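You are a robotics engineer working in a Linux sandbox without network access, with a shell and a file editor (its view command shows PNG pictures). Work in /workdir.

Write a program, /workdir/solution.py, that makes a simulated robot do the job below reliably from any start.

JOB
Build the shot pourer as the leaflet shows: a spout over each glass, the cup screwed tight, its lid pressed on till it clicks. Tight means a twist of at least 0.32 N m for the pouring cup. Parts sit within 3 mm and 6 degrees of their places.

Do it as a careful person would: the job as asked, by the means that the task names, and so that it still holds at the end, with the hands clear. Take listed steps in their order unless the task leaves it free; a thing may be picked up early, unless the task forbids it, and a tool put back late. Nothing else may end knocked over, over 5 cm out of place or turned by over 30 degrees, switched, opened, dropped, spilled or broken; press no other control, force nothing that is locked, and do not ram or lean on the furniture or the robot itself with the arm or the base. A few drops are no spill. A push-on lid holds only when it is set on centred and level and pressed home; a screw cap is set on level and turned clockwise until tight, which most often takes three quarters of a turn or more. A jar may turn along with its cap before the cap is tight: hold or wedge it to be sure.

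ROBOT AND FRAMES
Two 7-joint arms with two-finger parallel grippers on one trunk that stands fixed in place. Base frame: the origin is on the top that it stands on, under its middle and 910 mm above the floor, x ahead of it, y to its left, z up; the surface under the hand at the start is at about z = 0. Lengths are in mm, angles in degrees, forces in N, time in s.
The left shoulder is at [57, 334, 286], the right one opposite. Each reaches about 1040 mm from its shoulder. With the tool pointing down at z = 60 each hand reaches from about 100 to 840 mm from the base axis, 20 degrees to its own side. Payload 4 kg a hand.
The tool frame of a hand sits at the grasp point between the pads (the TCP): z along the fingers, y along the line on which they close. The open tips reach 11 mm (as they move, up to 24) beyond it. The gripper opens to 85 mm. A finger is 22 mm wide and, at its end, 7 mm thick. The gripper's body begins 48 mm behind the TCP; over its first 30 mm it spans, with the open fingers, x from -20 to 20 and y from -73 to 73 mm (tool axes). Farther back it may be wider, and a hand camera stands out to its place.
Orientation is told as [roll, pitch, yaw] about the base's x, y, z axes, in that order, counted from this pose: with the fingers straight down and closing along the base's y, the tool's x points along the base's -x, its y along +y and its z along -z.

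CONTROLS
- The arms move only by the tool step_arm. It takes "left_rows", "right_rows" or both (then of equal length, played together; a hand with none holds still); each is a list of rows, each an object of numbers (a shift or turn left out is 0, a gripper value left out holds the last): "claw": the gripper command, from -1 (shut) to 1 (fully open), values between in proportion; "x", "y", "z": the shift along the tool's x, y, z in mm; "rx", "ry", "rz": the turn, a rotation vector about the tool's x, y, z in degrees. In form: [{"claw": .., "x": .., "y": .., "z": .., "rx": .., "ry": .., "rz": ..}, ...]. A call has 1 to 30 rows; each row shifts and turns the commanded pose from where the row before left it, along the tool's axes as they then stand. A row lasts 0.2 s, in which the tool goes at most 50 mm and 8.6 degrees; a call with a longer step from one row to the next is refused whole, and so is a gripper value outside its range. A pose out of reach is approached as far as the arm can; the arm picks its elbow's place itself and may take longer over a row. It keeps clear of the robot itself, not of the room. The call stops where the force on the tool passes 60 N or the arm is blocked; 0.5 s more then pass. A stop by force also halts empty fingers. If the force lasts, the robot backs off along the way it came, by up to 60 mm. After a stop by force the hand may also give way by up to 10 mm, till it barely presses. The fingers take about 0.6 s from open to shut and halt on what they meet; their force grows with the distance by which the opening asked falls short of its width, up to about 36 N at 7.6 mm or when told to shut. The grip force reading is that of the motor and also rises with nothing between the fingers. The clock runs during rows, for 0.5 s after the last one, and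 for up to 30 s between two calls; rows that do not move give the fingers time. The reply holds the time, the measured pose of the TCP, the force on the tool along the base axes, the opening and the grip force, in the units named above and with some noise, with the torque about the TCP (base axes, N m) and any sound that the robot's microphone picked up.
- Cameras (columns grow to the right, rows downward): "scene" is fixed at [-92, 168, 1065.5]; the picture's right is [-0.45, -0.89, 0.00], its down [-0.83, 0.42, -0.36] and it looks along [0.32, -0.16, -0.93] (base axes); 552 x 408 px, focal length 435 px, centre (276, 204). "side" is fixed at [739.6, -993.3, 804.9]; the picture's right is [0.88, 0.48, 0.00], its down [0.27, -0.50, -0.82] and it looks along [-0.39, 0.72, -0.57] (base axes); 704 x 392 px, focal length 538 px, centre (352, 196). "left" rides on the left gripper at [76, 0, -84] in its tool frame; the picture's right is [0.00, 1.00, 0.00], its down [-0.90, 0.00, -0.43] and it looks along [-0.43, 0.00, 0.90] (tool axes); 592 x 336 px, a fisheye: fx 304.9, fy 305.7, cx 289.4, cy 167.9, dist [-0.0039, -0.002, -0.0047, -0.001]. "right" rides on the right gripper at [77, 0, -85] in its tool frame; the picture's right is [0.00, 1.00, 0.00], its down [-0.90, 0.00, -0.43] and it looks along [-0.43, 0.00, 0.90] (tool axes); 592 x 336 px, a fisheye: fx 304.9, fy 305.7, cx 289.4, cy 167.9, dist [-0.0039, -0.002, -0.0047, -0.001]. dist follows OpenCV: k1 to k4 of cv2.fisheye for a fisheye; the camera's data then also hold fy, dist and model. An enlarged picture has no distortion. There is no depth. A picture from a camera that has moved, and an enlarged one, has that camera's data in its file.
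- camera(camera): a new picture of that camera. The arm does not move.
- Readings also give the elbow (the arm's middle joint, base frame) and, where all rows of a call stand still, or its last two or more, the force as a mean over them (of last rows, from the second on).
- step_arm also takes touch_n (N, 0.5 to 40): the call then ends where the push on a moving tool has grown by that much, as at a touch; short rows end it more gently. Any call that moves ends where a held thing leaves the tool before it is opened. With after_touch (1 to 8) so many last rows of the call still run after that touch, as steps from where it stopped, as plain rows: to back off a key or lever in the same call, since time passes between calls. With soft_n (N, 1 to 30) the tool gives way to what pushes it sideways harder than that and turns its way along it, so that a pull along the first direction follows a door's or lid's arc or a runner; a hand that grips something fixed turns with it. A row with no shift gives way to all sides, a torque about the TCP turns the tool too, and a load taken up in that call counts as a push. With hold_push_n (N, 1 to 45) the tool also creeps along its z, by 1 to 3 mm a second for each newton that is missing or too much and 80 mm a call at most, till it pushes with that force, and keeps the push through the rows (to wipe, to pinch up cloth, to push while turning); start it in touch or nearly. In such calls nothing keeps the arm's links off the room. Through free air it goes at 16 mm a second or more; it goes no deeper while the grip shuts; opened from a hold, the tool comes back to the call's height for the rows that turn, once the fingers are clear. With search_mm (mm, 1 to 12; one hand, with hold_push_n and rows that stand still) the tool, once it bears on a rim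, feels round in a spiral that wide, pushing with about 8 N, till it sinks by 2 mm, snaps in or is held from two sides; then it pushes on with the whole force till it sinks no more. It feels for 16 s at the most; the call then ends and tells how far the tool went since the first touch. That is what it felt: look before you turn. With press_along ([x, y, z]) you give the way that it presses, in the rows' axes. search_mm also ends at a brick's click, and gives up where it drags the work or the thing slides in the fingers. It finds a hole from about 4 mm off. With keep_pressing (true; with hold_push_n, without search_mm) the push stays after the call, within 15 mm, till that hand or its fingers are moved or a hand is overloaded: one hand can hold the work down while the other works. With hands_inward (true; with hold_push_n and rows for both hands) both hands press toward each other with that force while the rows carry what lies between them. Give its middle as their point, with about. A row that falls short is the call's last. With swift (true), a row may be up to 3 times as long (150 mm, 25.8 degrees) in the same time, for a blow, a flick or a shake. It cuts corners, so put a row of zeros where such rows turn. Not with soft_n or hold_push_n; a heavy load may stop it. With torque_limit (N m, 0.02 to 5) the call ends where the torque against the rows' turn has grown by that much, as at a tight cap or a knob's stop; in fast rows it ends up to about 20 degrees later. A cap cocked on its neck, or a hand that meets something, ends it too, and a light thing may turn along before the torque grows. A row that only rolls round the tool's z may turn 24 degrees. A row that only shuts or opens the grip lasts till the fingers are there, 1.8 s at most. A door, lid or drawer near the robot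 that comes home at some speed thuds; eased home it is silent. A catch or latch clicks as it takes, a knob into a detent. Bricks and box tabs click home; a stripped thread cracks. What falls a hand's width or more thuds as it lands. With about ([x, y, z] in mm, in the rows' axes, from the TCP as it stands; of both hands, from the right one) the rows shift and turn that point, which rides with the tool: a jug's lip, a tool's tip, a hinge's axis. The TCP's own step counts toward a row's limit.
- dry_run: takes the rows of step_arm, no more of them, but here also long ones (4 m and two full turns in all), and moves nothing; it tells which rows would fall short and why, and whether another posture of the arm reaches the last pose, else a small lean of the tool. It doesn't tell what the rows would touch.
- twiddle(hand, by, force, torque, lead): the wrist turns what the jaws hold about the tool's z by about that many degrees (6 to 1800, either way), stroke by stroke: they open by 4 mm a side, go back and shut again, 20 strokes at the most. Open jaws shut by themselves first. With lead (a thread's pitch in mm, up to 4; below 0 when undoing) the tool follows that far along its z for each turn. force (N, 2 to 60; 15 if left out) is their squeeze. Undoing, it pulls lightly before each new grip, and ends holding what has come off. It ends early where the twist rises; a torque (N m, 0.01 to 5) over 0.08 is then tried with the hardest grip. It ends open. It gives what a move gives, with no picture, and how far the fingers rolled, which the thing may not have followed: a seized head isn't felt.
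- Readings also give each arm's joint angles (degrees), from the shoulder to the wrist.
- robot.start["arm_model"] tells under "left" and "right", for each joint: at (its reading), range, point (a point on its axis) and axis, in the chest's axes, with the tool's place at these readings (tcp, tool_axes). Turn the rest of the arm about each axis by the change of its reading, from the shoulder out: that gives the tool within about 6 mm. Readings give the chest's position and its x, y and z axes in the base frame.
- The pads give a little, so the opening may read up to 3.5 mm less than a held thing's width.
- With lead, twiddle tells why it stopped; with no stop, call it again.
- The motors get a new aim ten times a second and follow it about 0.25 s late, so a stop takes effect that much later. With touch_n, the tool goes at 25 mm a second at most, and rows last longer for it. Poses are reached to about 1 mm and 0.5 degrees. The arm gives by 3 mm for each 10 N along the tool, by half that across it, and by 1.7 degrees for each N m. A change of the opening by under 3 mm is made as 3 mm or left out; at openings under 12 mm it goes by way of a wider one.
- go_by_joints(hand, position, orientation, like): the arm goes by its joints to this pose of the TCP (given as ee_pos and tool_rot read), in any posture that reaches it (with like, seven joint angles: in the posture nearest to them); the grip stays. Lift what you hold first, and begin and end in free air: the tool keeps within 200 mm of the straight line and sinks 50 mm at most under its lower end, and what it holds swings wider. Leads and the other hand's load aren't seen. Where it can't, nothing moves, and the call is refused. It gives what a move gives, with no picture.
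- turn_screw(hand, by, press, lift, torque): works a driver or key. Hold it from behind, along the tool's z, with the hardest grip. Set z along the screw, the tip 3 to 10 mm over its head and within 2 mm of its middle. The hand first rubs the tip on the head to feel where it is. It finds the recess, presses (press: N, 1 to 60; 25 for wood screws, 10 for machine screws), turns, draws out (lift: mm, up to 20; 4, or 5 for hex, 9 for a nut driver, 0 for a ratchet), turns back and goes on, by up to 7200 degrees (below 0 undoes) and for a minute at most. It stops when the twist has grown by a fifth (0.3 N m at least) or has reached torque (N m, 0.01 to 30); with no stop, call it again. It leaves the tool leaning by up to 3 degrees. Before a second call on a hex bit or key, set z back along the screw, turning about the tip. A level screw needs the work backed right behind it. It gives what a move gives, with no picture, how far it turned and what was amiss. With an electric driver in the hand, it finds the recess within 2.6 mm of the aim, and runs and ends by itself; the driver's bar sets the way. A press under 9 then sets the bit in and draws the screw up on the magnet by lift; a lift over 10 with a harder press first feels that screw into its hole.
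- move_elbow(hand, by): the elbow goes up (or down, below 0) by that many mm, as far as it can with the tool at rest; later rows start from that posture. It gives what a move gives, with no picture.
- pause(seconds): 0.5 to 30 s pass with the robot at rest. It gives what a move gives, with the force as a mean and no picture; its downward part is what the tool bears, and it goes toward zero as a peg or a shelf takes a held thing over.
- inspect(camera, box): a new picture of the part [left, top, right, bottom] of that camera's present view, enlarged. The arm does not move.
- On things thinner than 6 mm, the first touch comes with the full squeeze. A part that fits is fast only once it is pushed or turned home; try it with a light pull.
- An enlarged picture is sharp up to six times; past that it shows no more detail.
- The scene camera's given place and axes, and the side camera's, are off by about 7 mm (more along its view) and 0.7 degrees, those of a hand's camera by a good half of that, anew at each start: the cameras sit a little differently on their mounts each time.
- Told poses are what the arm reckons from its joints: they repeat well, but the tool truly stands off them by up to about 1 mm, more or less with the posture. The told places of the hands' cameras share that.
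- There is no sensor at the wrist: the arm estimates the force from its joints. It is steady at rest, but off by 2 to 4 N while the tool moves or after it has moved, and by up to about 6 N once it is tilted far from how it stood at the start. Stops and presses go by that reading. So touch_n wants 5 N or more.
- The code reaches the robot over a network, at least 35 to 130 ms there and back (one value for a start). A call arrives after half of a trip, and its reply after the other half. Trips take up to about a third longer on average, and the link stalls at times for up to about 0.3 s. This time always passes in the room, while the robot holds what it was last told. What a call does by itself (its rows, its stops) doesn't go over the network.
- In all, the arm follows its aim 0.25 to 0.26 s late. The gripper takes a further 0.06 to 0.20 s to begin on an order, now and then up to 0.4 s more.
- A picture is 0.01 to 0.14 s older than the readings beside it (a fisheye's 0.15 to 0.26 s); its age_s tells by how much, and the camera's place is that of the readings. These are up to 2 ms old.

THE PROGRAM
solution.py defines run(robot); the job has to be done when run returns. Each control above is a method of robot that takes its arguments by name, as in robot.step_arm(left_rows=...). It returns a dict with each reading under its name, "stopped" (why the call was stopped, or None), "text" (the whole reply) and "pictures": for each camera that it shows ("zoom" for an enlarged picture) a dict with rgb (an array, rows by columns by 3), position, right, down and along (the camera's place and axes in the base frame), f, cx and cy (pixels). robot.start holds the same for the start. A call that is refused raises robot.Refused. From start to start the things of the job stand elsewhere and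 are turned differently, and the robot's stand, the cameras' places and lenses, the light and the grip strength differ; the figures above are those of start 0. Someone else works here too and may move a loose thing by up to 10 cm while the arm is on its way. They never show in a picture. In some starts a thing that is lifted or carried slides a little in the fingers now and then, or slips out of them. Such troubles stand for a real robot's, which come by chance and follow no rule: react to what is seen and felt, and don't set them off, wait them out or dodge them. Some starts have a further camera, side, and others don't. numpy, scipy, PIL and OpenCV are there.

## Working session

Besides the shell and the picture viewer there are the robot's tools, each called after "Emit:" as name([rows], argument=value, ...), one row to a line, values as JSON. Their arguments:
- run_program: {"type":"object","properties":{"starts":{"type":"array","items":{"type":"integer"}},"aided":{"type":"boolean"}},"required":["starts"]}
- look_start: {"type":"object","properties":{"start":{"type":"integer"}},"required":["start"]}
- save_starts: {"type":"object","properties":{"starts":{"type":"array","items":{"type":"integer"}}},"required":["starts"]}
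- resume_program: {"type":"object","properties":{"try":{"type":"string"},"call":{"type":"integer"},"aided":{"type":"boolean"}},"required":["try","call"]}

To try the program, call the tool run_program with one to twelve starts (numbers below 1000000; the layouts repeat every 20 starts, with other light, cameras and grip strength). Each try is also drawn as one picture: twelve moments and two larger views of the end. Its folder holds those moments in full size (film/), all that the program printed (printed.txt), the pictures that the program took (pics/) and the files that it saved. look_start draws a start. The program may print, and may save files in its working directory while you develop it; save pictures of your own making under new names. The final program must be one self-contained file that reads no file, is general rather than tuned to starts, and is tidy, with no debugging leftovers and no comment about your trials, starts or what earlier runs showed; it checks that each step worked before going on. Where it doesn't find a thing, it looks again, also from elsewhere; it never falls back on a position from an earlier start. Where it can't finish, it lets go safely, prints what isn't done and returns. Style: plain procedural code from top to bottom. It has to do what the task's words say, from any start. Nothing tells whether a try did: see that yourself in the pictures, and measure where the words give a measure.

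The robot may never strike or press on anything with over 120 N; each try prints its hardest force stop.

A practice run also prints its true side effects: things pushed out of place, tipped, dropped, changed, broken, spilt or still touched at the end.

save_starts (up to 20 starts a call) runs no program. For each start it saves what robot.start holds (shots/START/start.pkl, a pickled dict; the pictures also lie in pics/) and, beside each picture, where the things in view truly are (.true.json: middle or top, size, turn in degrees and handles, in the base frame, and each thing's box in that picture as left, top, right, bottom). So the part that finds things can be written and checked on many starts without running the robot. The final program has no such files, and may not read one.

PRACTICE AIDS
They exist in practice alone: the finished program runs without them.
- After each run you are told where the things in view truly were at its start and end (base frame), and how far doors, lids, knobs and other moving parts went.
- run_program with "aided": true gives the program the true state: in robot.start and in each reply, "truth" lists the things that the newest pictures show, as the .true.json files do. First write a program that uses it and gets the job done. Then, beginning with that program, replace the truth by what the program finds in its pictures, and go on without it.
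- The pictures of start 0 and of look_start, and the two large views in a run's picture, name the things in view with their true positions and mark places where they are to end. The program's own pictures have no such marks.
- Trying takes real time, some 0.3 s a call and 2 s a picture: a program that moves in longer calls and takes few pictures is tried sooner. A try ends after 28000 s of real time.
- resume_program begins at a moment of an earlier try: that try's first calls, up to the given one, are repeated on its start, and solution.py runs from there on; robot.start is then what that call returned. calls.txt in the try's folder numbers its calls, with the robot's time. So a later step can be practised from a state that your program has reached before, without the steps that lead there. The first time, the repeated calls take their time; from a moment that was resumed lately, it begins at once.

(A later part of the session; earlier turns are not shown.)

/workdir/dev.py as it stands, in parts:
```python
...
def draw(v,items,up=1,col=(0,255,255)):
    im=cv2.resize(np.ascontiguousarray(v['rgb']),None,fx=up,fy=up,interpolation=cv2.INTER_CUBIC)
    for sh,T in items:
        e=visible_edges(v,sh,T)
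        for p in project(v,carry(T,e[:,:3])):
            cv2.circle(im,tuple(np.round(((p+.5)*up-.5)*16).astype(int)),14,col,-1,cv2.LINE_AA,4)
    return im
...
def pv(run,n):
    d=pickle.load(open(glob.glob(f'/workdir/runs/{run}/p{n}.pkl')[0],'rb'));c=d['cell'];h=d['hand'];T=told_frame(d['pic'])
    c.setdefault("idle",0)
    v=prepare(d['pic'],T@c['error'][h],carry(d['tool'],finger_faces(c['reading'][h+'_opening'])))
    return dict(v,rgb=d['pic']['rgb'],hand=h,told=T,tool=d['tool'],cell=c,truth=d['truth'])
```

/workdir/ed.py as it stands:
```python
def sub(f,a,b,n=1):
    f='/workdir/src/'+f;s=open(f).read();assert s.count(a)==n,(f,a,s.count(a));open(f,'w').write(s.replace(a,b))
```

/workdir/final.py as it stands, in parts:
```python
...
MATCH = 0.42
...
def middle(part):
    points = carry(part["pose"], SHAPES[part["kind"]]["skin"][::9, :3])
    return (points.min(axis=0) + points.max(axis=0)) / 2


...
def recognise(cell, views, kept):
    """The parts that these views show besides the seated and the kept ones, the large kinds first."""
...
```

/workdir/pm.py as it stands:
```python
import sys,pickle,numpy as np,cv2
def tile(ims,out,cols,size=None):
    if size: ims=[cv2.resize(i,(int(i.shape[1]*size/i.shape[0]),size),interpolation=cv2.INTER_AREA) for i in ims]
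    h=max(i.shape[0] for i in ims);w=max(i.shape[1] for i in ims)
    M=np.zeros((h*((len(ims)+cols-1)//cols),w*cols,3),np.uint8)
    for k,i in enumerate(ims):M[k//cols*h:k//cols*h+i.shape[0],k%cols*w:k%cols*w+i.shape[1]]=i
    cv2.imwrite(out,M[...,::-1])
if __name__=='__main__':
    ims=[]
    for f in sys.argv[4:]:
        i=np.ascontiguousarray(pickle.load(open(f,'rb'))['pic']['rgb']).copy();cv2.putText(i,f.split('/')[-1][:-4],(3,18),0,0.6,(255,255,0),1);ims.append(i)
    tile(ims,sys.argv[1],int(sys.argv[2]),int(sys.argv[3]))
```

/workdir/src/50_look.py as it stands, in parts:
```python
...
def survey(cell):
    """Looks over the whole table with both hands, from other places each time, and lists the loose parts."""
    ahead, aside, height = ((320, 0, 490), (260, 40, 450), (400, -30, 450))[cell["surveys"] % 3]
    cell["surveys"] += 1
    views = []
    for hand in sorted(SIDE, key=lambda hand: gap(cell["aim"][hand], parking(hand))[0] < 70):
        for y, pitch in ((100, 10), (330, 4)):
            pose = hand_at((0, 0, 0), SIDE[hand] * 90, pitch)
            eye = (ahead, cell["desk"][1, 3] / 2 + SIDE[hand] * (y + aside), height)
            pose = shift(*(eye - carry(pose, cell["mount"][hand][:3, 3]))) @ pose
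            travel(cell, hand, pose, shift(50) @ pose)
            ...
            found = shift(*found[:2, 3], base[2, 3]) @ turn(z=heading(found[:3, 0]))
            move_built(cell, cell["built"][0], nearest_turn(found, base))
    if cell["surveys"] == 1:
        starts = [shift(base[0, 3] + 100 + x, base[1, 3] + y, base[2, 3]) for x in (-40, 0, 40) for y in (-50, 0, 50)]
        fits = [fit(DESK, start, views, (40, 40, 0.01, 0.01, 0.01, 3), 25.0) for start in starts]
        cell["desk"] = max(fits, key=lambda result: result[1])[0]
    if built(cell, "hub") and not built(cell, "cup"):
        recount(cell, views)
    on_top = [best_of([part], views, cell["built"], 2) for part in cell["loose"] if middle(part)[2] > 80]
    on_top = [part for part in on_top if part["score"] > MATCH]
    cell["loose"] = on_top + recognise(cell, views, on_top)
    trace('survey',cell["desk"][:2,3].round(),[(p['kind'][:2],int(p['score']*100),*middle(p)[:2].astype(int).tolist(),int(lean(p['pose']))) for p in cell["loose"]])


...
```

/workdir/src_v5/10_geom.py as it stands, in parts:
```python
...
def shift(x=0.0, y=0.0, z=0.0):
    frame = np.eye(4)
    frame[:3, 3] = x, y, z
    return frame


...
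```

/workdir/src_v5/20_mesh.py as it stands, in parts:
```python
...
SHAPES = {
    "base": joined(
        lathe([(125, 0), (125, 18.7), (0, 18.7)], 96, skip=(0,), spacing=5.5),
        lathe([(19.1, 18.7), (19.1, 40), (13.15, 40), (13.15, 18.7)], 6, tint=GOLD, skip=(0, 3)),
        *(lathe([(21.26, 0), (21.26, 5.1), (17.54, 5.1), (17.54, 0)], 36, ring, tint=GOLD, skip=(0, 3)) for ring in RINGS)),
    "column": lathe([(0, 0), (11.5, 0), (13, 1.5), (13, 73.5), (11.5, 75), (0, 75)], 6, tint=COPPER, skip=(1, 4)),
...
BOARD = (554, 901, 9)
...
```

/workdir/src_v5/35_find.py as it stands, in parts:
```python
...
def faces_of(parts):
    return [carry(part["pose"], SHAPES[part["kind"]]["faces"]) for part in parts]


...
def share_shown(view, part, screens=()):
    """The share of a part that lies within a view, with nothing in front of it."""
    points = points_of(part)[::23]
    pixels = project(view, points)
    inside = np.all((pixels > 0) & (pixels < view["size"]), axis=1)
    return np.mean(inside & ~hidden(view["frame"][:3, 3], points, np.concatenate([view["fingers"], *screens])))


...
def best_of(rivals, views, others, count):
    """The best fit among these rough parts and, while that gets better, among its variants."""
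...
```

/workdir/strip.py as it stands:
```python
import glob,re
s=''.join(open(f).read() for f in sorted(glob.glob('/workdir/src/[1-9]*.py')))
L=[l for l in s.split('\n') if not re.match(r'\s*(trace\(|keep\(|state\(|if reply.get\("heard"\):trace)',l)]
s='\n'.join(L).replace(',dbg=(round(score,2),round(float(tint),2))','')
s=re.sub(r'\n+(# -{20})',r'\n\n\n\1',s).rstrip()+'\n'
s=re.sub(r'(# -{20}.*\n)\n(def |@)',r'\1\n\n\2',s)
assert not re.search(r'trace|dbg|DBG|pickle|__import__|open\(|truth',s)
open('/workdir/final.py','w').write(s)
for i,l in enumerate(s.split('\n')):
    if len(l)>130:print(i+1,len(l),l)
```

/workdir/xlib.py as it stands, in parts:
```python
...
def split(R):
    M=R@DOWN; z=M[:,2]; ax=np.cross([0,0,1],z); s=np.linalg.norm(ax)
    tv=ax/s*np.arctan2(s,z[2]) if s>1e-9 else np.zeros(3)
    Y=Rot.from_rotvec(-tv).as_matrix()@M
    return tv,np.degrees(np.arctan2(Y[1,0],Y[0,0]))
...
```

```bash
cd /workdir && sed -n '/ p74 /,/ p98 /p' runs/029_start134/trace.txt | cut -c1-260 | uniq | head -50; echo; sed -n '/ p50 /,/ p64 /p' runs/029_start125/trace.txt | cut -c1-220 | head -30
```

```text
351 p74  SEATED glass 0.83 [1.  0.7 0.3] [344.  23.  57.] t0
351 p74 plan glass right 464 aside [ 67. 100.  33.] lean 31 w 44
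358 p75  high (0.58, 0.71) [98. 99. 19.] t84
358 p75 plan glass right 486 aside [ 70. 100.  32.] lean 19 w 44
361 p76  close (0.86, 0.79) (0.66, 0.81) [98. 99. 18.] t83 [99. 99. 18.] t84
361 p76 plan glass right 484 aside [ 71. 101.  32.] lean 19 w 44
369 p76  grip 43.3 [0.4 0.2]
371 p77  held 0.85 [ 1.  -0.   0.2] [ 0.2 -0.5 -0.9] [98. 99. 68.] t84
386 p77   elbow right [-4.8, 42.1, 23.2, 95.8, -38.8, 50.0, -71.5] [342.2, -359.0, 596.1]
386 p78  held 0.83 [ 0.1 -0.1 -0.1] [ 0.   0.1 -0.1] [ 573. -406.   63.] t84
390 p78  aside [ 586. -381.   25.] 84 tool 13 0.0 True
393 p78 plan glass right 395 aside [ 557. -431.   41.] lean 27 w 44
396 p79  high (0.65, 0.79) [ 570. -404.   28.] t84
396 p79 plan glass right 397 aside [ 554. -430.   41.] lean 27 w 44
399 p80  close (0.87, 0.63) (0.73, 0.77) [ 569. -404.   28.] t84 [ 570. -404.   28.] t84
399 p80 plan glass right 393 aside [ 554. -430.   41.] lean 27 w 44
407 p80  grip 43.3 [0.4 0.2]
408 p81  held 0.81 [-0.5 -0.1  0.3] [0.  0.8 0. ] [ 570. -404.   77.] t83
413 p81   bit right [-49.4, 44.1, -34.9, 113.8, -60.4, 9.5, 33.1] [244.1, -555.0, 590.8]
414 p81   bit right [-62.8, 60.0, -60.0, 121.1, -32.9, -18.9, 56.3] [218.1, -655.0, 500.9]
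419 p81   elbow right [-28.8, 40.3, -6.3, 122.2, 58.0, -33.3, -52.6] [295.0, -466.0, 607.1]
421 p82  held 0.83 [-0.1 -0.   0.1] [-0.  -0.1 -0.1] [ 623. -394.   70.] t0
425 p82  aside [ 622. -392.    8.] 0 tool 55 1.6 True
428 p82 plan glass right -9 seat [ 622. -392.   71.] lean 0 w 44
433 p82   bit right [6.5, 0.3, 35.1, 104.9, 169.4, -64.8, -76.6] [66.9, -335.9, 707.0]
434 p82   elbow right [6.5, 0.3, 35.1, 104.9, 169.3, -64.8, -76.6] [66.9, -335.9, 707.0]
436 p82 MISHAP glass the right hand did not get where it was sent (None) 
442 p82   untwist right [4.1, -0.7, 32.8, 96.2, 175.4, -24.9, -68.0]
452 p82   untwist right [-7.6, -0.5, 19.3, 90.3, 0.2, 25.3, 105.0]
456 p82   untwist right [-8.0, -0.6, 18.8, 90.6, 0.2, 89.9, 104.9]
465 p86   bit left [-5.0, -0.1, 23.6, 89.5, -0.1, 90.6, 118.8] [61.0, 336.0, 707.2]
471 p90  carrier 0.71 [-0.5  0.1  0.1] [0.2 1.  0.5] 0.7
471 p90 survey [442. -80.] [('cu', 64, 449, -305, 0), ('sp', 79, 288, -326, 0), ('sp', 93, 442, -447, 0), ('sp', 81, 203, -458, 6), ('sp', 81, 345, -384, 0), ('sp', 65, 151, -333, 11), ('sp', 73, 170, -199, 10), ('li', 81, 340, -479, 3)]
471 p90 MISHAP glass none is to be seen 
491 p94   bit right [-8.0, -0.1, 20.5, 89.7, 0.0, 90.3, 118.6] [61.1, -336.0, 707.0]
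498 p98  carrier 0.67 [ 0.1  0.  -0.3] [ 0.4 -1.1 -1. ] 0.6

231 p50  SEATED glass 0.78 [0.6 0.8 0.5] [254. -27.  57.] t0
231 p50 plan glass left -3 seat [395. 294.  72.] lean 0 w 44
238 p51  high (0.71, 0.69) [396. 294.  39.] t0
238 p51 plan glass left -10 seat [396. 294.  74.] lean 0 w 44
241 p52  close (0.84, 0.91) (0.73, 0.86) [396. 295.  38.] t0 [396. 294.  39.] t0
241 p52 plan glass left -13 seat [396. 294.  74.] lean 0 w 44
246 p52  touch [7.8 0.2] [-1.0, -1.4, 1.3]
246 p52 MISHAP glass the fingers met something on their way 
264 p60  carrier 0.62 [-0.4 -0.8  0.1] [ 0.4 -0.2 -0.8] 0.5
264 p60 survey [441.  21.] [('cu', 59, 534, -312, 0), ('sp', 86, 172, -208, 0), ('sp', 85, 312, -250, 0), ('sp', 94, 453, -165, 0), ('sp', 86, 172, -27, 0), ('sp', 92, 259, -164, 3), ('sp', 88, 156, -340, 10), ('li', 77,
264 p60 plan glass left -4 seat [351. 325.  71.] lean 0 w 44
280 p60   bit right [2.6, -0.3, 31.0, 89.9, 0.1, 90.5, 118.2] [61.1, -336.0, 707.1]
282 p61  high (0.71, 0.7) [351. 325.  39.] t0
282 p61 plan glass left -10 seat [351. 325.  74.] lean 0 w 44
286 p62  close (0.84, 0.92) (0.75, 0.8) [351. 326.  38.] t0 [351. 325.  39.] t0
286 p62 plan glass left -13 seat [351. 325.  73.] lean 0 w 44
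292 p62  grip 43.6 [0.6 0.2]
294 p63  held 0.87 [-0.4 -0.   0.8] [ 0.3  0.2 -0.2] [350. 326.  88.] t0
298 p64  held 0.8 [-0.   0.   0.1] [-0.  -0.  -0.1] [422. -27.  83.] t0
```

```bash
cd /workdir && cat > h9.py <<'E'
from dev import *
from PIL import Image
ims=[]
part={'kind':'glass','pose':shift(622,-392,9)}
for n in list(range(83,91))+list(range(91,99)):
    v=pv('029_start134',n);c=v['cell']
    s=share_shown(v,part,faces_of(c['built']))
    print(n,v['hand'],round(s,2),v['frame'][:3,3].round(),v['size'], best_of([part],[v],c['built'],1) .get('dbg') if s>.6 else '')
    if s>.3: ims.append(cv2.resize(draw(v,[(SHAPES['glass'],part['pose'])]),(600,560)))
print(BOARD,c['desk'][:3,3])
Image.fromarray(np.hstack(ims[:3])).save('v/a.png')
E
python h9.py
```

```text
83 left 0.0 [255. 102. 442.] [592 592] 
84 left 0.0 [255. 102. 442.] [592 592] 
85 left 0.0 [255. 333. 442.] [592 592] 
86 left 0.0 [255. 333. 442.] [592 592] 
87 right 0.0 [ 262. -185.  442.] [592 592] 
88 right 0.31 [ 262. -185.  442.] [592 592] 
89 right 0.0 [ 261. -416.  442.] [592 592] 
90 right 0.0 [ 261. -416.  442.] [592 592] 
91 right 0.0 [ 403. -115.  441.] [592 592] 
92 right 0.0 [ 403. -115.  441.] [592 592] 
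93 right 0.0 [ 402. -346.  442.] [592 592] 
94 right 1.0 [ 402. -346.  442.] [592 592] (0.81, 0.81)
95 left 0.0 [395.  31. 440.] [592 592] 
96 left 0.0 [395.  31. 440.] [592 592] 
97 left 0.0 [394. 262. 441.] [592 592] 
98 left 0.0 [394. 262. 441.] [592 592] 
(554, 901, 9) [441.82 -80.12   8.44]
```

View /workdir/v/a.png

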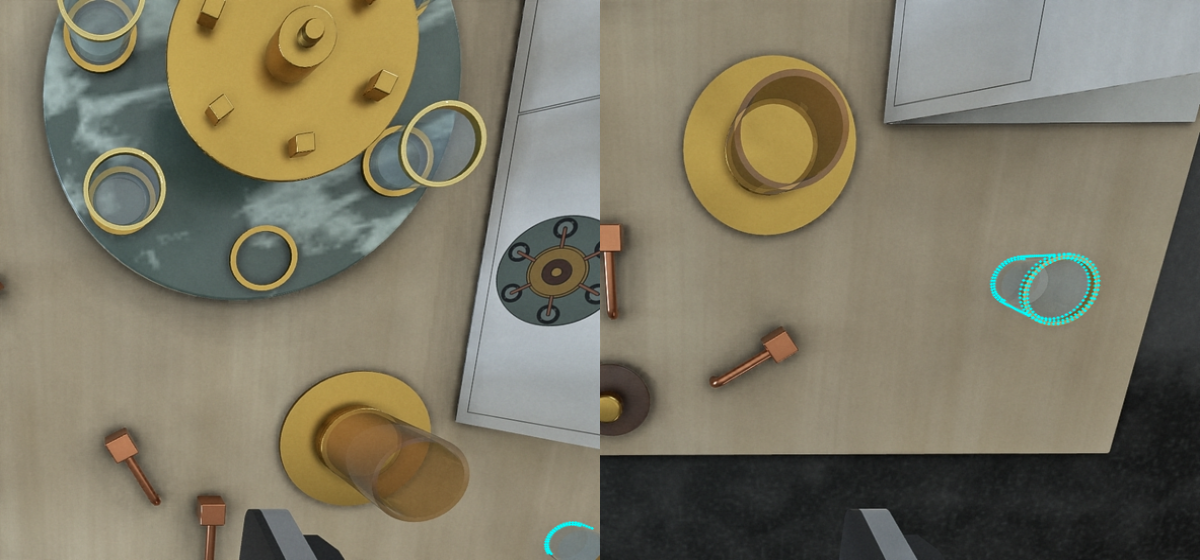

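```bash
cd /workdir && python - <<'E'
from ed import sub
sub('50_look.py','''    on_top = [best_of([part], views, cell["built"], 2) for part in cell["loose"] if middle(part)[2] > 80]
    on_top = [part for part in on_top if part["score"] > MATCH]
    cell["loose"] = on_top + recognise(cell, views, on_top)
''','''    kept = []
    for part in cell["loose"]:
        if middle(part)[2] > 80:
            kept.append(best_of([part], views, cell["built"], 2))
        elif max(share_shown(view, part) for view in views) < 0.6:
            kept.append(part)
    kept = [part for part in kept if part["score"] > MATCH]
    cell["loose"] = kept + recognise(cell, views, kept)
''')
sub('50_look.py','''    """Looks over the whole table with both hands, from other places each time, and lists the loose parts."""
''','''    """Looks over the whole table with both hands, from other places each time, and lists the loose parts anew.

    Those that lie on top of the work are measured where they were; those outside all views stay listed."""
''')
E
python strip.py && python lint.py; wc final.py; sed -n 68,345p final.py
```

```text
unused top {'run'}
blank 718 @functools.lru_cache(None)
 1712 11336 85896 final.py
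def gap(one, other):
    """How far two frames are apart, in mm and in degrees."""
    between = inverse(one) @ other
    return length(between[:3, 3]), length(turn_of(between))


# ---------------------------------------------------------------- shapes

PLAIN, GOLD, COPPER = 0, 1, 2


def body(grid, tint=PLAIN, skip=(), rounded=(), spacing=2.5, clear=False):
    """A body whose surface runs through a row of closed loops of points.

    Its edges are points, each with its direction, the normals of its two faces, whether it is sharp, and the
    tint by which the body stands out. Loops named in skip give no edge; rounded ones show only as an outline.
    Its skin is points all over it, with their normals and tint. A clear body hides nothing."""
    sides = grid.shape[1] - 1
    faces = np.stack([grid[:-1, :-1], grid[:-1, 1:], grid[1:, 1:], grid[1:, :-1]], axis=2)
    normals = unit(np.cross(faces[:, :, 2] - faces[:, :, 0], faces[:, :, 3] - faces[:, :, 1]))
    edges, skin = [], []
    for i, loop in enumerate(grid):
        lines = []
        if np.ptp(loop, axis=0).any() and i not in skip:
            lines += [(*edge, i not in rounded)
                      for edge in zip(loop, loop[1:], normals[max(i - 1, 0)], normals[min(i, len(faces) - 1)])]
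        if i < len(faces) and length((grid[i + 1] - loop)[1:].mean(axis=0)) > 1.6:
            lines += [(*edge, sides <= 6) for edge in zip(loop, grid[i + 1], np.roll(normals[i], 1, axis=0), normals[i])]
        for start, end, one, other, sharp in lines:
            count = max(round(length(end - start) / spacing), length(end - start) > 0.6)
            edges += [[*(start + (k + 0.5) / count * (end - start)), *unit(end - start), *one, *other, sharp, tint]
                      for k in range(int(count))]
    for under, over, facing in zip(grid, grid[1:], normals):
        for loop in np.linspace(under, over, int(length(over - under).max() / spacing) + 2):
            along = np.r_[0, np.cumsum(length(np.diff(loop, axis=0)) + 1e-9)]
            places = np.interp(np.linspace(0, along[-1], int(along[-1] / spacing) + 1, endpoint=False), along, range(sides + 1))
            skin.append(np.column_stack([*(np.interp(places, range(sides + 1), column) for column in loop.T),
                                         facing[places.astype(int)], np.full(len(places), tint)]))
    return {"edges": np.array(edges), "faces": faces.reshape(-1, 4, 3)[:0 if clear else None], "skin": np.vstack(skin)}


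def polygon(sides):
    """The closed loop whose flats lie at a radius of 1, one of them facing x."""
    angles = (np.arange(sides + 1) - 0.5) * 2 * np.pi / sides
    return np.column_stack([np.cos(angles), np.sin(angles), 0 * angles]) / np.cos(np.pi / sides)


def lathe(profile, sides=36, frame=np.eye(4), **options):
    """A round body or a prism from its (radius, height) profile, which runs outward, up and inward again."""
    return body(carry(frame, [radius * polygon(sides) + (0, 0, height) for radius, height in profile]), **options)


def joined(*shapes):
    return {key: np.concatenate([shape[key] for shape in shapes]) for key in shapes[0]}


def moved(frame, shape):
    """A shape that stands in this frame."""
    edges, skin = shape["edges"].copy(), shape["skin"].copy()
    for table, columns in ((edges, 12), (skin, 6)):
        table[:, :columns] = (table[:, :columns].reshape(-1, 3) @ frame[:3, :3].T).reshape(-1, columns)
        table[:, :3] += frame[:3, 3]
    return {"edges": edges, "faces": carry(frame, shape["faces"]), "skin": skin}


def block(frame, size, **options):
    """A box that stands on the frame's origin."""
    scale = np.diag([size[0] / 2, size[1] / 2, 1, 1])
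    return lathe([(0, 0), (1, 0), (1, size[2]), (0, size[2])], 4, frame @ scale, **options)


def copper_block(half, height, rounding):
    """A square block with rounded edges."""
    quarter = np.radians([0, 30, 60, 90])
    loops = []
    for level, angle in [(rounding, -angle) for angle in quarter[::-1]] + [(height - rounding, angle) for angle in quarter]:
        corner = half - rounding + rounding * max(np.cos(angle), 0.01) * np.column_stack([np.cos(quarter), np.sin(quarter)])
        corner = np.column_stack([corner, np.full(4, level + rounding * np.sin(angle))])
        loops.append(np.vstack([carry(turn(z=90 * k), corner) for k in range(5)])[:17])
    return body(np.array([loops[0] * (0, 0, 1), *loops, loops[-1] * (0, 0, 1)]), COPPER, rounded=range(10), spacing=1.7)


def copper_tube(start, bend, bend_radius, end, radius):
    """A tube that runs along x from a start (x, z), then round a bend's centre (x, z) and down to the height end."""
    frames = [shift(start[0], 0, start[1]) @ turn(y=90)]
    frames += [shift(bend[0], 0, bend[1]) @ turn(y=angle) @ shift(-bend_radius) for angle in (90, 112.5, 135, 157.5, 180)]
    frames += [shift(bend[0] + bend_radius, 0, end) @ turn(y=180)]
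    return body(np.array([carry(frame, radius * polygon(16)) for frame in frames]), COPPER, (0,), range(6), spacing=2)


SIX = [turn(z=60 * k) for k in range(6)]
RINGS = [side @ shift(98.1, 0, 18.7) for side in SIX]
PEGS = [side @ shift(44.4, 0, 19.5) for side in SIX]
SHAPES = {
    "base": joined(
        lathe([(125, 0), (125, 18.7), (0, 18.7)], 96, skip=(0,), spacing=5.5),
        lathe([(19.1, 18.7), (19.1, 40), (13.15, 40), (13.15, 18.7)], 6, tint=GOLD, skip=(0, 3)),
        *(lathe([(21.26, 0), (21.26, 5.1), (17.54, 5.1), (17.54, 0)], 36, ring, tint=GOLD, skip=(0, 3)) for ring in RINGS)),
    "column": lathe([(0, 0), (11.5, 0), (13, 1.5), (13, 73.5), (11.5, 75), (0, 75)], 6, tint=COPPER, skip=(1, 4)),
    "hub": joined(
        lathe([(19.1, 0), (19.1, 15.8)], 6, tint=GOLD, skip=(1,)),
        lathe([(0, 15.8), (60, 15.8), (60, 19.5), (0, 19.5)], 72, tint=GOLD, skip=(1,)),
        lathe([(13, 19.5), (13, 41.8), (5, 41.8), (5, 48.5), (4, 51), (0, 51)], skip=(0, 2, 3)),
        *(block(peg, (9, 9, 12.8), skip=(1,), spacing=2) for peg in PEGS)),
    "glass": joined(
        lathe([(21.6, 49.3), (21.85, 54.4), (19.8, 54.4), (19.25, 49.3), (21.6, 49.3)], 48, tint=GOLD, skip=(4,)),
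        lathe([(0, 0), (16.85, 0), (21.3, 50)], 48, skip=(2,), clear=True),
        lathe([(15.3, 0), (15.3, 1.5)], 48, skip=(1,), clear=True)),
    "spout": joined(copper_block(9, 20.4, 1.4), copper_tube((9, 15.6), (46.9, 6.85), 7.1, 0.3, 3.35)),
    "cup": joined(
        lathe([(0, 0), (54, 0), (54, 3.8), (28.1, 3.8), (28.1, 15.2), (0, 15.2)], 72, tint=GOLD, skip=(1, 3)),
        lathe([(28, 15.2), (28, 96), (25, 96), (25, 15.2)], 48, skip=(0, 3), spacing=3, clear=True)),
    "lid": joined(
        lathe([(0, 0), (22.9, 0), (24.4, 1.5), (24.4, 8)], 48, tint=COPPER, skip=(2, 3)),
        lathe([(0, 8), (28.8, 8), (28.8, 12.3), (0, 12.3)], 48, tint=COPPER, skip=(1,)),
        lathe([(0, 21.5), (10.85, 21.5), (10.85, 32.5), (8.85, 34.5), (0, 34.5)], tint=GOLD, skip=(1, 3))),
}
HOLE_ON_TOP = lathe([(6, 20.4), (4.86, 20.4), (4.86, 19.4)], 4, skip=(0, 2), spacing=1.2)
OPEN_PADS = joined(*(block(shift(0, side * (42.55 + inset + thickness / 2), -26.4), (21.7, thickness, 32), skip=(2,), spacing=1.5)
                     for side in (1, -1) for inset, thickness in ((0, 1.5), (1.5, 5.15))))
PADS_MIDDLE = (0, 0, -12)
BOARD = (554, 901, 9)
LEAFLET = block(shift(76, 0, 7) @ turn(y=-60) @ shift(150, 0, -3), (300, 420, 3), skip=(1,), spacing=6)
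DESK = joined(block(shift(z=-9), BOARD, skip=(1,), spacing=12), LEAFLET)


def tip(opening):
    """How far the fingertips reach beyond the TCP."""
    return np.sqrt(57.15 ** 2 - (opening / 2 - 5.5) ** 2) - 33.15


def finger_faces(opening):
    """The faces, in the tool's frame, by which the gripper blocks its own camera's view."""
    pad = shift(0, opening / 2 + 3.25, tip(opening) - 1) @ turn(y=180)
    boxes = [(pad, (22, 6.5, 37)), (pad @ shift(0, 3, 19) @ turn(x=-8), (26, 15, 60)),
             (pad @ shift(0, 30, 42), (30, 44, 40)), (shift(0, 36, -62) @ turn(y=180), (44, 74, 40))]
    faces = np.concatenate([block(*box, spacing=99)["faces"] for box in boxes])
    return np.concatenate([faces, carry(turn(z=180), faces)])


# ---------------------------------------------------------------- fitting shapes to pictures


def told_frame(picture):
    frame = shift(*picture["position"])
    axes = np.column_stack([picture[key] for key in ("right", "down", "along")])
    frame[:3, :3] = Rotation.from_matrix(axes).as_matrix()
    return frame


def prepare(picture, frame, fingers):
    """A view: a picture's slopes and tints, with its camera's true frame and the fingers that stand in it."""
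    rgb = picture["rgb"].astype(np.float32)
    smooth = cv2.GaussianBlur(np.sqrt(rgb + 4), (0, 0), 1.0)
    stressed = 2.5 * smooth - 1.5 * smooth.mean(axis=2, keepdims=True)
    dx, dy = (cv2.Sobel(stressed, cv2.CV_32F, *order, scale=1 / 8) for order in ((1, 0), (0, 1)))
    red, green, blue = np.log(cv2.GaussianBlur(rgb, (0, 0), 1.0) + 22).transpose(2, 0, 1)
    hue = red - green - 0.7 * (green - blue) + 0.035
    tints = np.clip(np.dstack([0 * hue, np.minimum(-hue, green - blue - 0.14), hue]) / 0.18, -0.2, 1.5)
    return {"frame": frame, "f": picture["f"], "centre": np.array([picture["cx"], picture["cy"]]) - 0.5,
            "size": np.array(hue.shape[::-1]), "fingers": fingers, "dx": dx, "dy": dy, "tints": tints,
            "grain": max(0.02, float(np.percentile(length(dx[::4, ::4]), 35)))}


def project(view, points):
    seen = carry(inverse(view["frame"]), points)
    return view["f"] * seen[..., :2] / np.maximum(seen[..., 2:], 1) + view["centre"]


def sample(image, pixels):
    pixels = pixels.astype(np.float32)
    return cv2.remap(image, pixels[..., 0], pixels[..., 1], cv2.INTER_LINEAR, borderMode=cv2.BORDER_REPLICATE)


def hidden(eye, points, faces):
    """Which points have one of these four-cornered faces between them and the eye."""
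    corners = (faces - eye).astype(np.float32)
    normals = np.cross(corners[:, 2] - corners[:, 0], corners[:, 3] - corners[:, 1])
    depths = np.sum(normals * corners[:, 0], axis=1)
    corners, normals, depths = corners[depths < 0], normals[depths < 0], depths[depths < 0]
    rays = (points - eye).astype(np.float32)
    covered = (rays - 1.2 * unit(rays)) @ normals.T < depths
    for k in range(4):
        covered &= rays @ np.cross(corners[:, k], corners[:, (k + 1) % 4]).T <= 0
    return covered.any(axis=1)


def visible_edges(view, shape, pose, screens=()):
    """The edge samples of a shape that a view shows; screens are faces that stand in the way.

    Each has a point, a direction, the way out across it, a weight and, on the shape's outline, a tint."""
    eye = carry(inverse(pose), view["frame"][:3, 3])
    edges = shape["edges"]
    facing = np.array([np.sum(edges[:, k:k + 3] * (eye - edges[:, :3]), axis=1) > 0 for k in (6, 9)])
    pixels = project(view, carry(pose, edges[:, :3]))
    inside = np.all((pixels > 5) & (pixels < view["size"] - 6), axis=1)
    edges = edges[inside & facing.any(axis=0) & ((edges[:, 12] > 0) | ~facing.all(axis=0))]
    edges = edges[::len(edges) // 500 + 1]
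    faces = np.concatenate([shape["faces"], *(carry(inverse(pose), s) for s in (view["fingers"], *screens))])
    edges = edges[~hidden(eye, edges[:, :3], faces)]
    across = np.cross(edges[:, 3:6], unit(edges[:, :3] - eye))
    out = unit(across) * np.sign(np.sum(across * (edges[:, 6:9] + edges[:, 9:12]), axis=1, keepdims=True) + 1e-9)
    tints = edges[:, 13] * ~hidden(eye, 3 * (edges[:, :3] + 1.5 * out) - 2 * eye, shape["faces"])
    return np.column_stack([edges[:, :6], out, length(across) * np.where(tints > 0, 1, 0.7), tints])


def find_edges(view, edges, pose, reach):
    """For each sample: its pixel, its normal, the offset to the best edge nearby, that edge's strength."""
    points = carry(pose, edges[:, :3])
    pixels = project(view, points)
    along, out = (project(view, points + 0.1 * edges[:, k:k + 3] @ pose[:3, :3].T) - pixels for k in (3, 6))
    along = unit(along)
    normals = unit(out - along * np.sum(out * along, axis=1, keepdims=True))
    steps = np.arange(-np.ceil(2 * reach) - 2, np.ceil(2 * reach) + 3)
    spots = pixels[:, None] + steps[:, None] * normals[:, None]
    dx, dy, tints = (sum(sample(view[key], spots + k * along[:, None]) for k in (-2, 0, 2)) / 3
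                     for key in ("dx", "dy", "tints"))
    across = length(dx * normals[:, None, :1] + dy * normals[:, None, 1:])
    lengthwise = length(dx * along[:, None, :1] + dy * along[:, None, 1:])
    before, peak, after = across[:, :-2], across[:, 1:-1], across[:, 2:]
    strength = np.maximum(peak - 1.5 * lengthwise[:, 1:-1], 0) / view["grain"]
    strength = strength ** 2 / (strength ** 2 + 9) * ((peak >= before) & (peak > after))
    rows = np.arange(len(edges))
    tint = tints[rows, :, edges[:, 10].astype(int)]
    strength *= np.where(edges[:, 10:] > 0, np.clip(0.5 + (tint[:, :-2] - tint[:, 2:]) / 0.15, 0.1, 1), 1)
    offsets = steps[1:-1] + np.clip((after - before) / (2 * (2 * peak - before - after) + 1e-9), -0.5, 0.5)
    best = np.argmax(strength * peak ** 0.3 * np.exp(-0.5 * (offsets / reach) ** 2), axis=1)
    return pixels, normals, offsets[rows, best], strength[rows, best]


def fit(shape, pose, views, spread, reach=3.0, screens=(), pivot=None):
    """Moves a shape till its edges lie on those of the views; gives its pose and the share that matches.

    spread tells how far the pose may be off along and about the axes of pivot (its own, if there is none);
    reach is the first search width in mm."""
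    pivot = pose if pivot is None else pivot
    spread, offset, total = np.array(spread, float), inverse(pivot) @ pose, np.zeros(6)
    trials = [inverse(offset) @ nudge(0.01 * axis) @ offset for axis in np.eye(6)]
    for number, width in enumerate(np.geomspace(reach, 0.35, 12)):
        if number % 4 == 0:
            shown = [(view, visible_edges(view, shape, pose, screens)) for view in views]
            shown = [(view, edges) for view, edges in shown if len(edges) > 8]
        if not shown:
            return pose, 0.0
        table = []
        for view, edges in shown:
            size = length(carry(pose, edges[:, :3].mean(axis=0)) - view["frame"][:3, 3]) / view["f"]
            pixels, normals, offsets, strengths = find_edges(view, edges, pose, max(1.2, width / size))
            drifts = np.array([project(view, carry(pose @ trial, edges[:, :3])) - pixels for trial in trials])
            table.append([offsets * size, strengths, edges[:, 9], np.full(len(edges), size),
                          *np.sum(drifts * normals, axis=2) * size / 0.01])
        offsets, strengths, weights, sizes, *slopes = np.hstack(table)
        slopes, step, blur = np.array(slopes), np.zeros(6), np.hypot(width, 0.7 * sizes)
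        for soft in (1.0, 0.7, 0.5, 0.5):
            trust = 2 * weights * strengths / (1 + ((offsets - step @ slopes) / (soft * blur)) ** 2) ** 2 / (0.5 + blur) ** 2
            step = np.linalg.solve(slopes * trust @ slopes.T + np.diag(spread ** -2),
                                   slopes @ (trust * offsets) - total / spread ** 2)
        total += step
        pose = pivot @ nudge(total) @ offset
    return pose, float(np.average(strengths * np.exp(-0.5 * ((offsets - step @ slopes) / blur) ** 2), weights=weights))


# ---------------------------------------------------------------- finding the parts

GRID, CORNER, CELLS = 2.5, np.array([-80, -340]), (440, 680)
GROUND = np.dstack((np.mgrid[:CELLS[0], :CELLS[1]] + CORNER[:, None, None]) * GRID)
TINTS = {"base": GOLD, "hub": GOLD, "cup": GOLD, "glass": GOLD, "column": COPPER, "spout": COPPER, "lid": COPPER}
TINTED = {kind: shape["skin"][shape["skin"][:, 6] == TINTS[kind]] for kind, shape in SHAPES.items()}
TINTED["glass"] = TINTED["glass"][length(TINTED["glass"][:, :2]) > 19.9]  # the wall dulls the inside of the band
SYMMETRY = {"base": 60, "column": 60, "hub": 60, "spout": 360, "glass": 0, "cup": 0, "lid": 0}
TIPPED = {"column": [turn(y=90)], "glass": [turn(y=84)], "cup": [turn(y=106)], "lid": [turn(y=132), turn(y=180)],
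          "spout": [turn(y=-90), turn(y=6.5) @ turn(x=90), turn(y=6.5) @ turn(x=-90), turn(y=2) @ turn(x=180)],
          "hub": [turn(y=18)]}
COUNTS = {"column": 1, "hub": 1, "glass": 6, "spout": 6, "cup": 1, "lid": 1}
MATCH = 0.42


def points_of(part):
```

```bash
cd /workdir && cp final.py solution.py && python -m py_compile solution.py && grep -n '#' solution.py | grep -v -- '-----' ; grep -nE 'trace|keep\(|state\(|dbg|open\(' solution.py; md5sum solution.py; cp final.py final_030.py; cat > ck.py <<'E'
"""checks end truths pasted in a run's reply are not available on disk; summarises calls/prints instead"""
import sys,glob
for d in sorted(glob.glob(f'runs/{sys.argv[1]}_start*'),key=lambda d:int(d.split('start')[1])):
    print(d, open(d+'/printed.txt').read().strip().split('\n')[-1])
E
tail -5 runs/029_start135/calls.txt; cat runs/029_start135/printed.txt | cut -c1-200
```

```text
336:TINTED["glass"] = TINTED["glass"][length(TINTED["glass"][:, :2]) > 19.9]  # the wall dulls the inside of the band
502:    if part["kind"] == "spout" and lean(pose) < 45:  # upside down it has much the same outline, but shows its hole
1088:# For each kind: what carries it, its seats on that, how far it slides in, and how far over its seat it may then stay.
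1111:    dragged = turn(z=1.2 * side * min(apart, 0))  # a peg that is pushed sideways turns the hub
1289:# Angles and distances by which a held part may have slipped, the likeliest first.
1326:            plan = part, hand, grip  # one view is too rough to give up on
1614:PATIENCE = 30  # rounds in which nothing gets seated; one that goes wrong counts twice
250a3a58f3d2ebee81717d46045c5601  solution.py
794 1238.8 s pause
795 1238.9 s dry_run
796 1243.0 s step_arm
797 1244.5 s move_elbow
798 1248.9 s go_by_joints
Trouble with the glass: the right hand did not get where it was sent (stopped in row 5 (right hand): the held thing left the tool; the commanded pose is now the measured one)
Trouble with the glass: the right hand did not get where it was sent (None)
Trouble with the spout: the right hand did not get where it was sent (stopped in row 8 (right hand): the held thing left the tool; the commanded pose is now the measured one)
The shot pourer is built.
```

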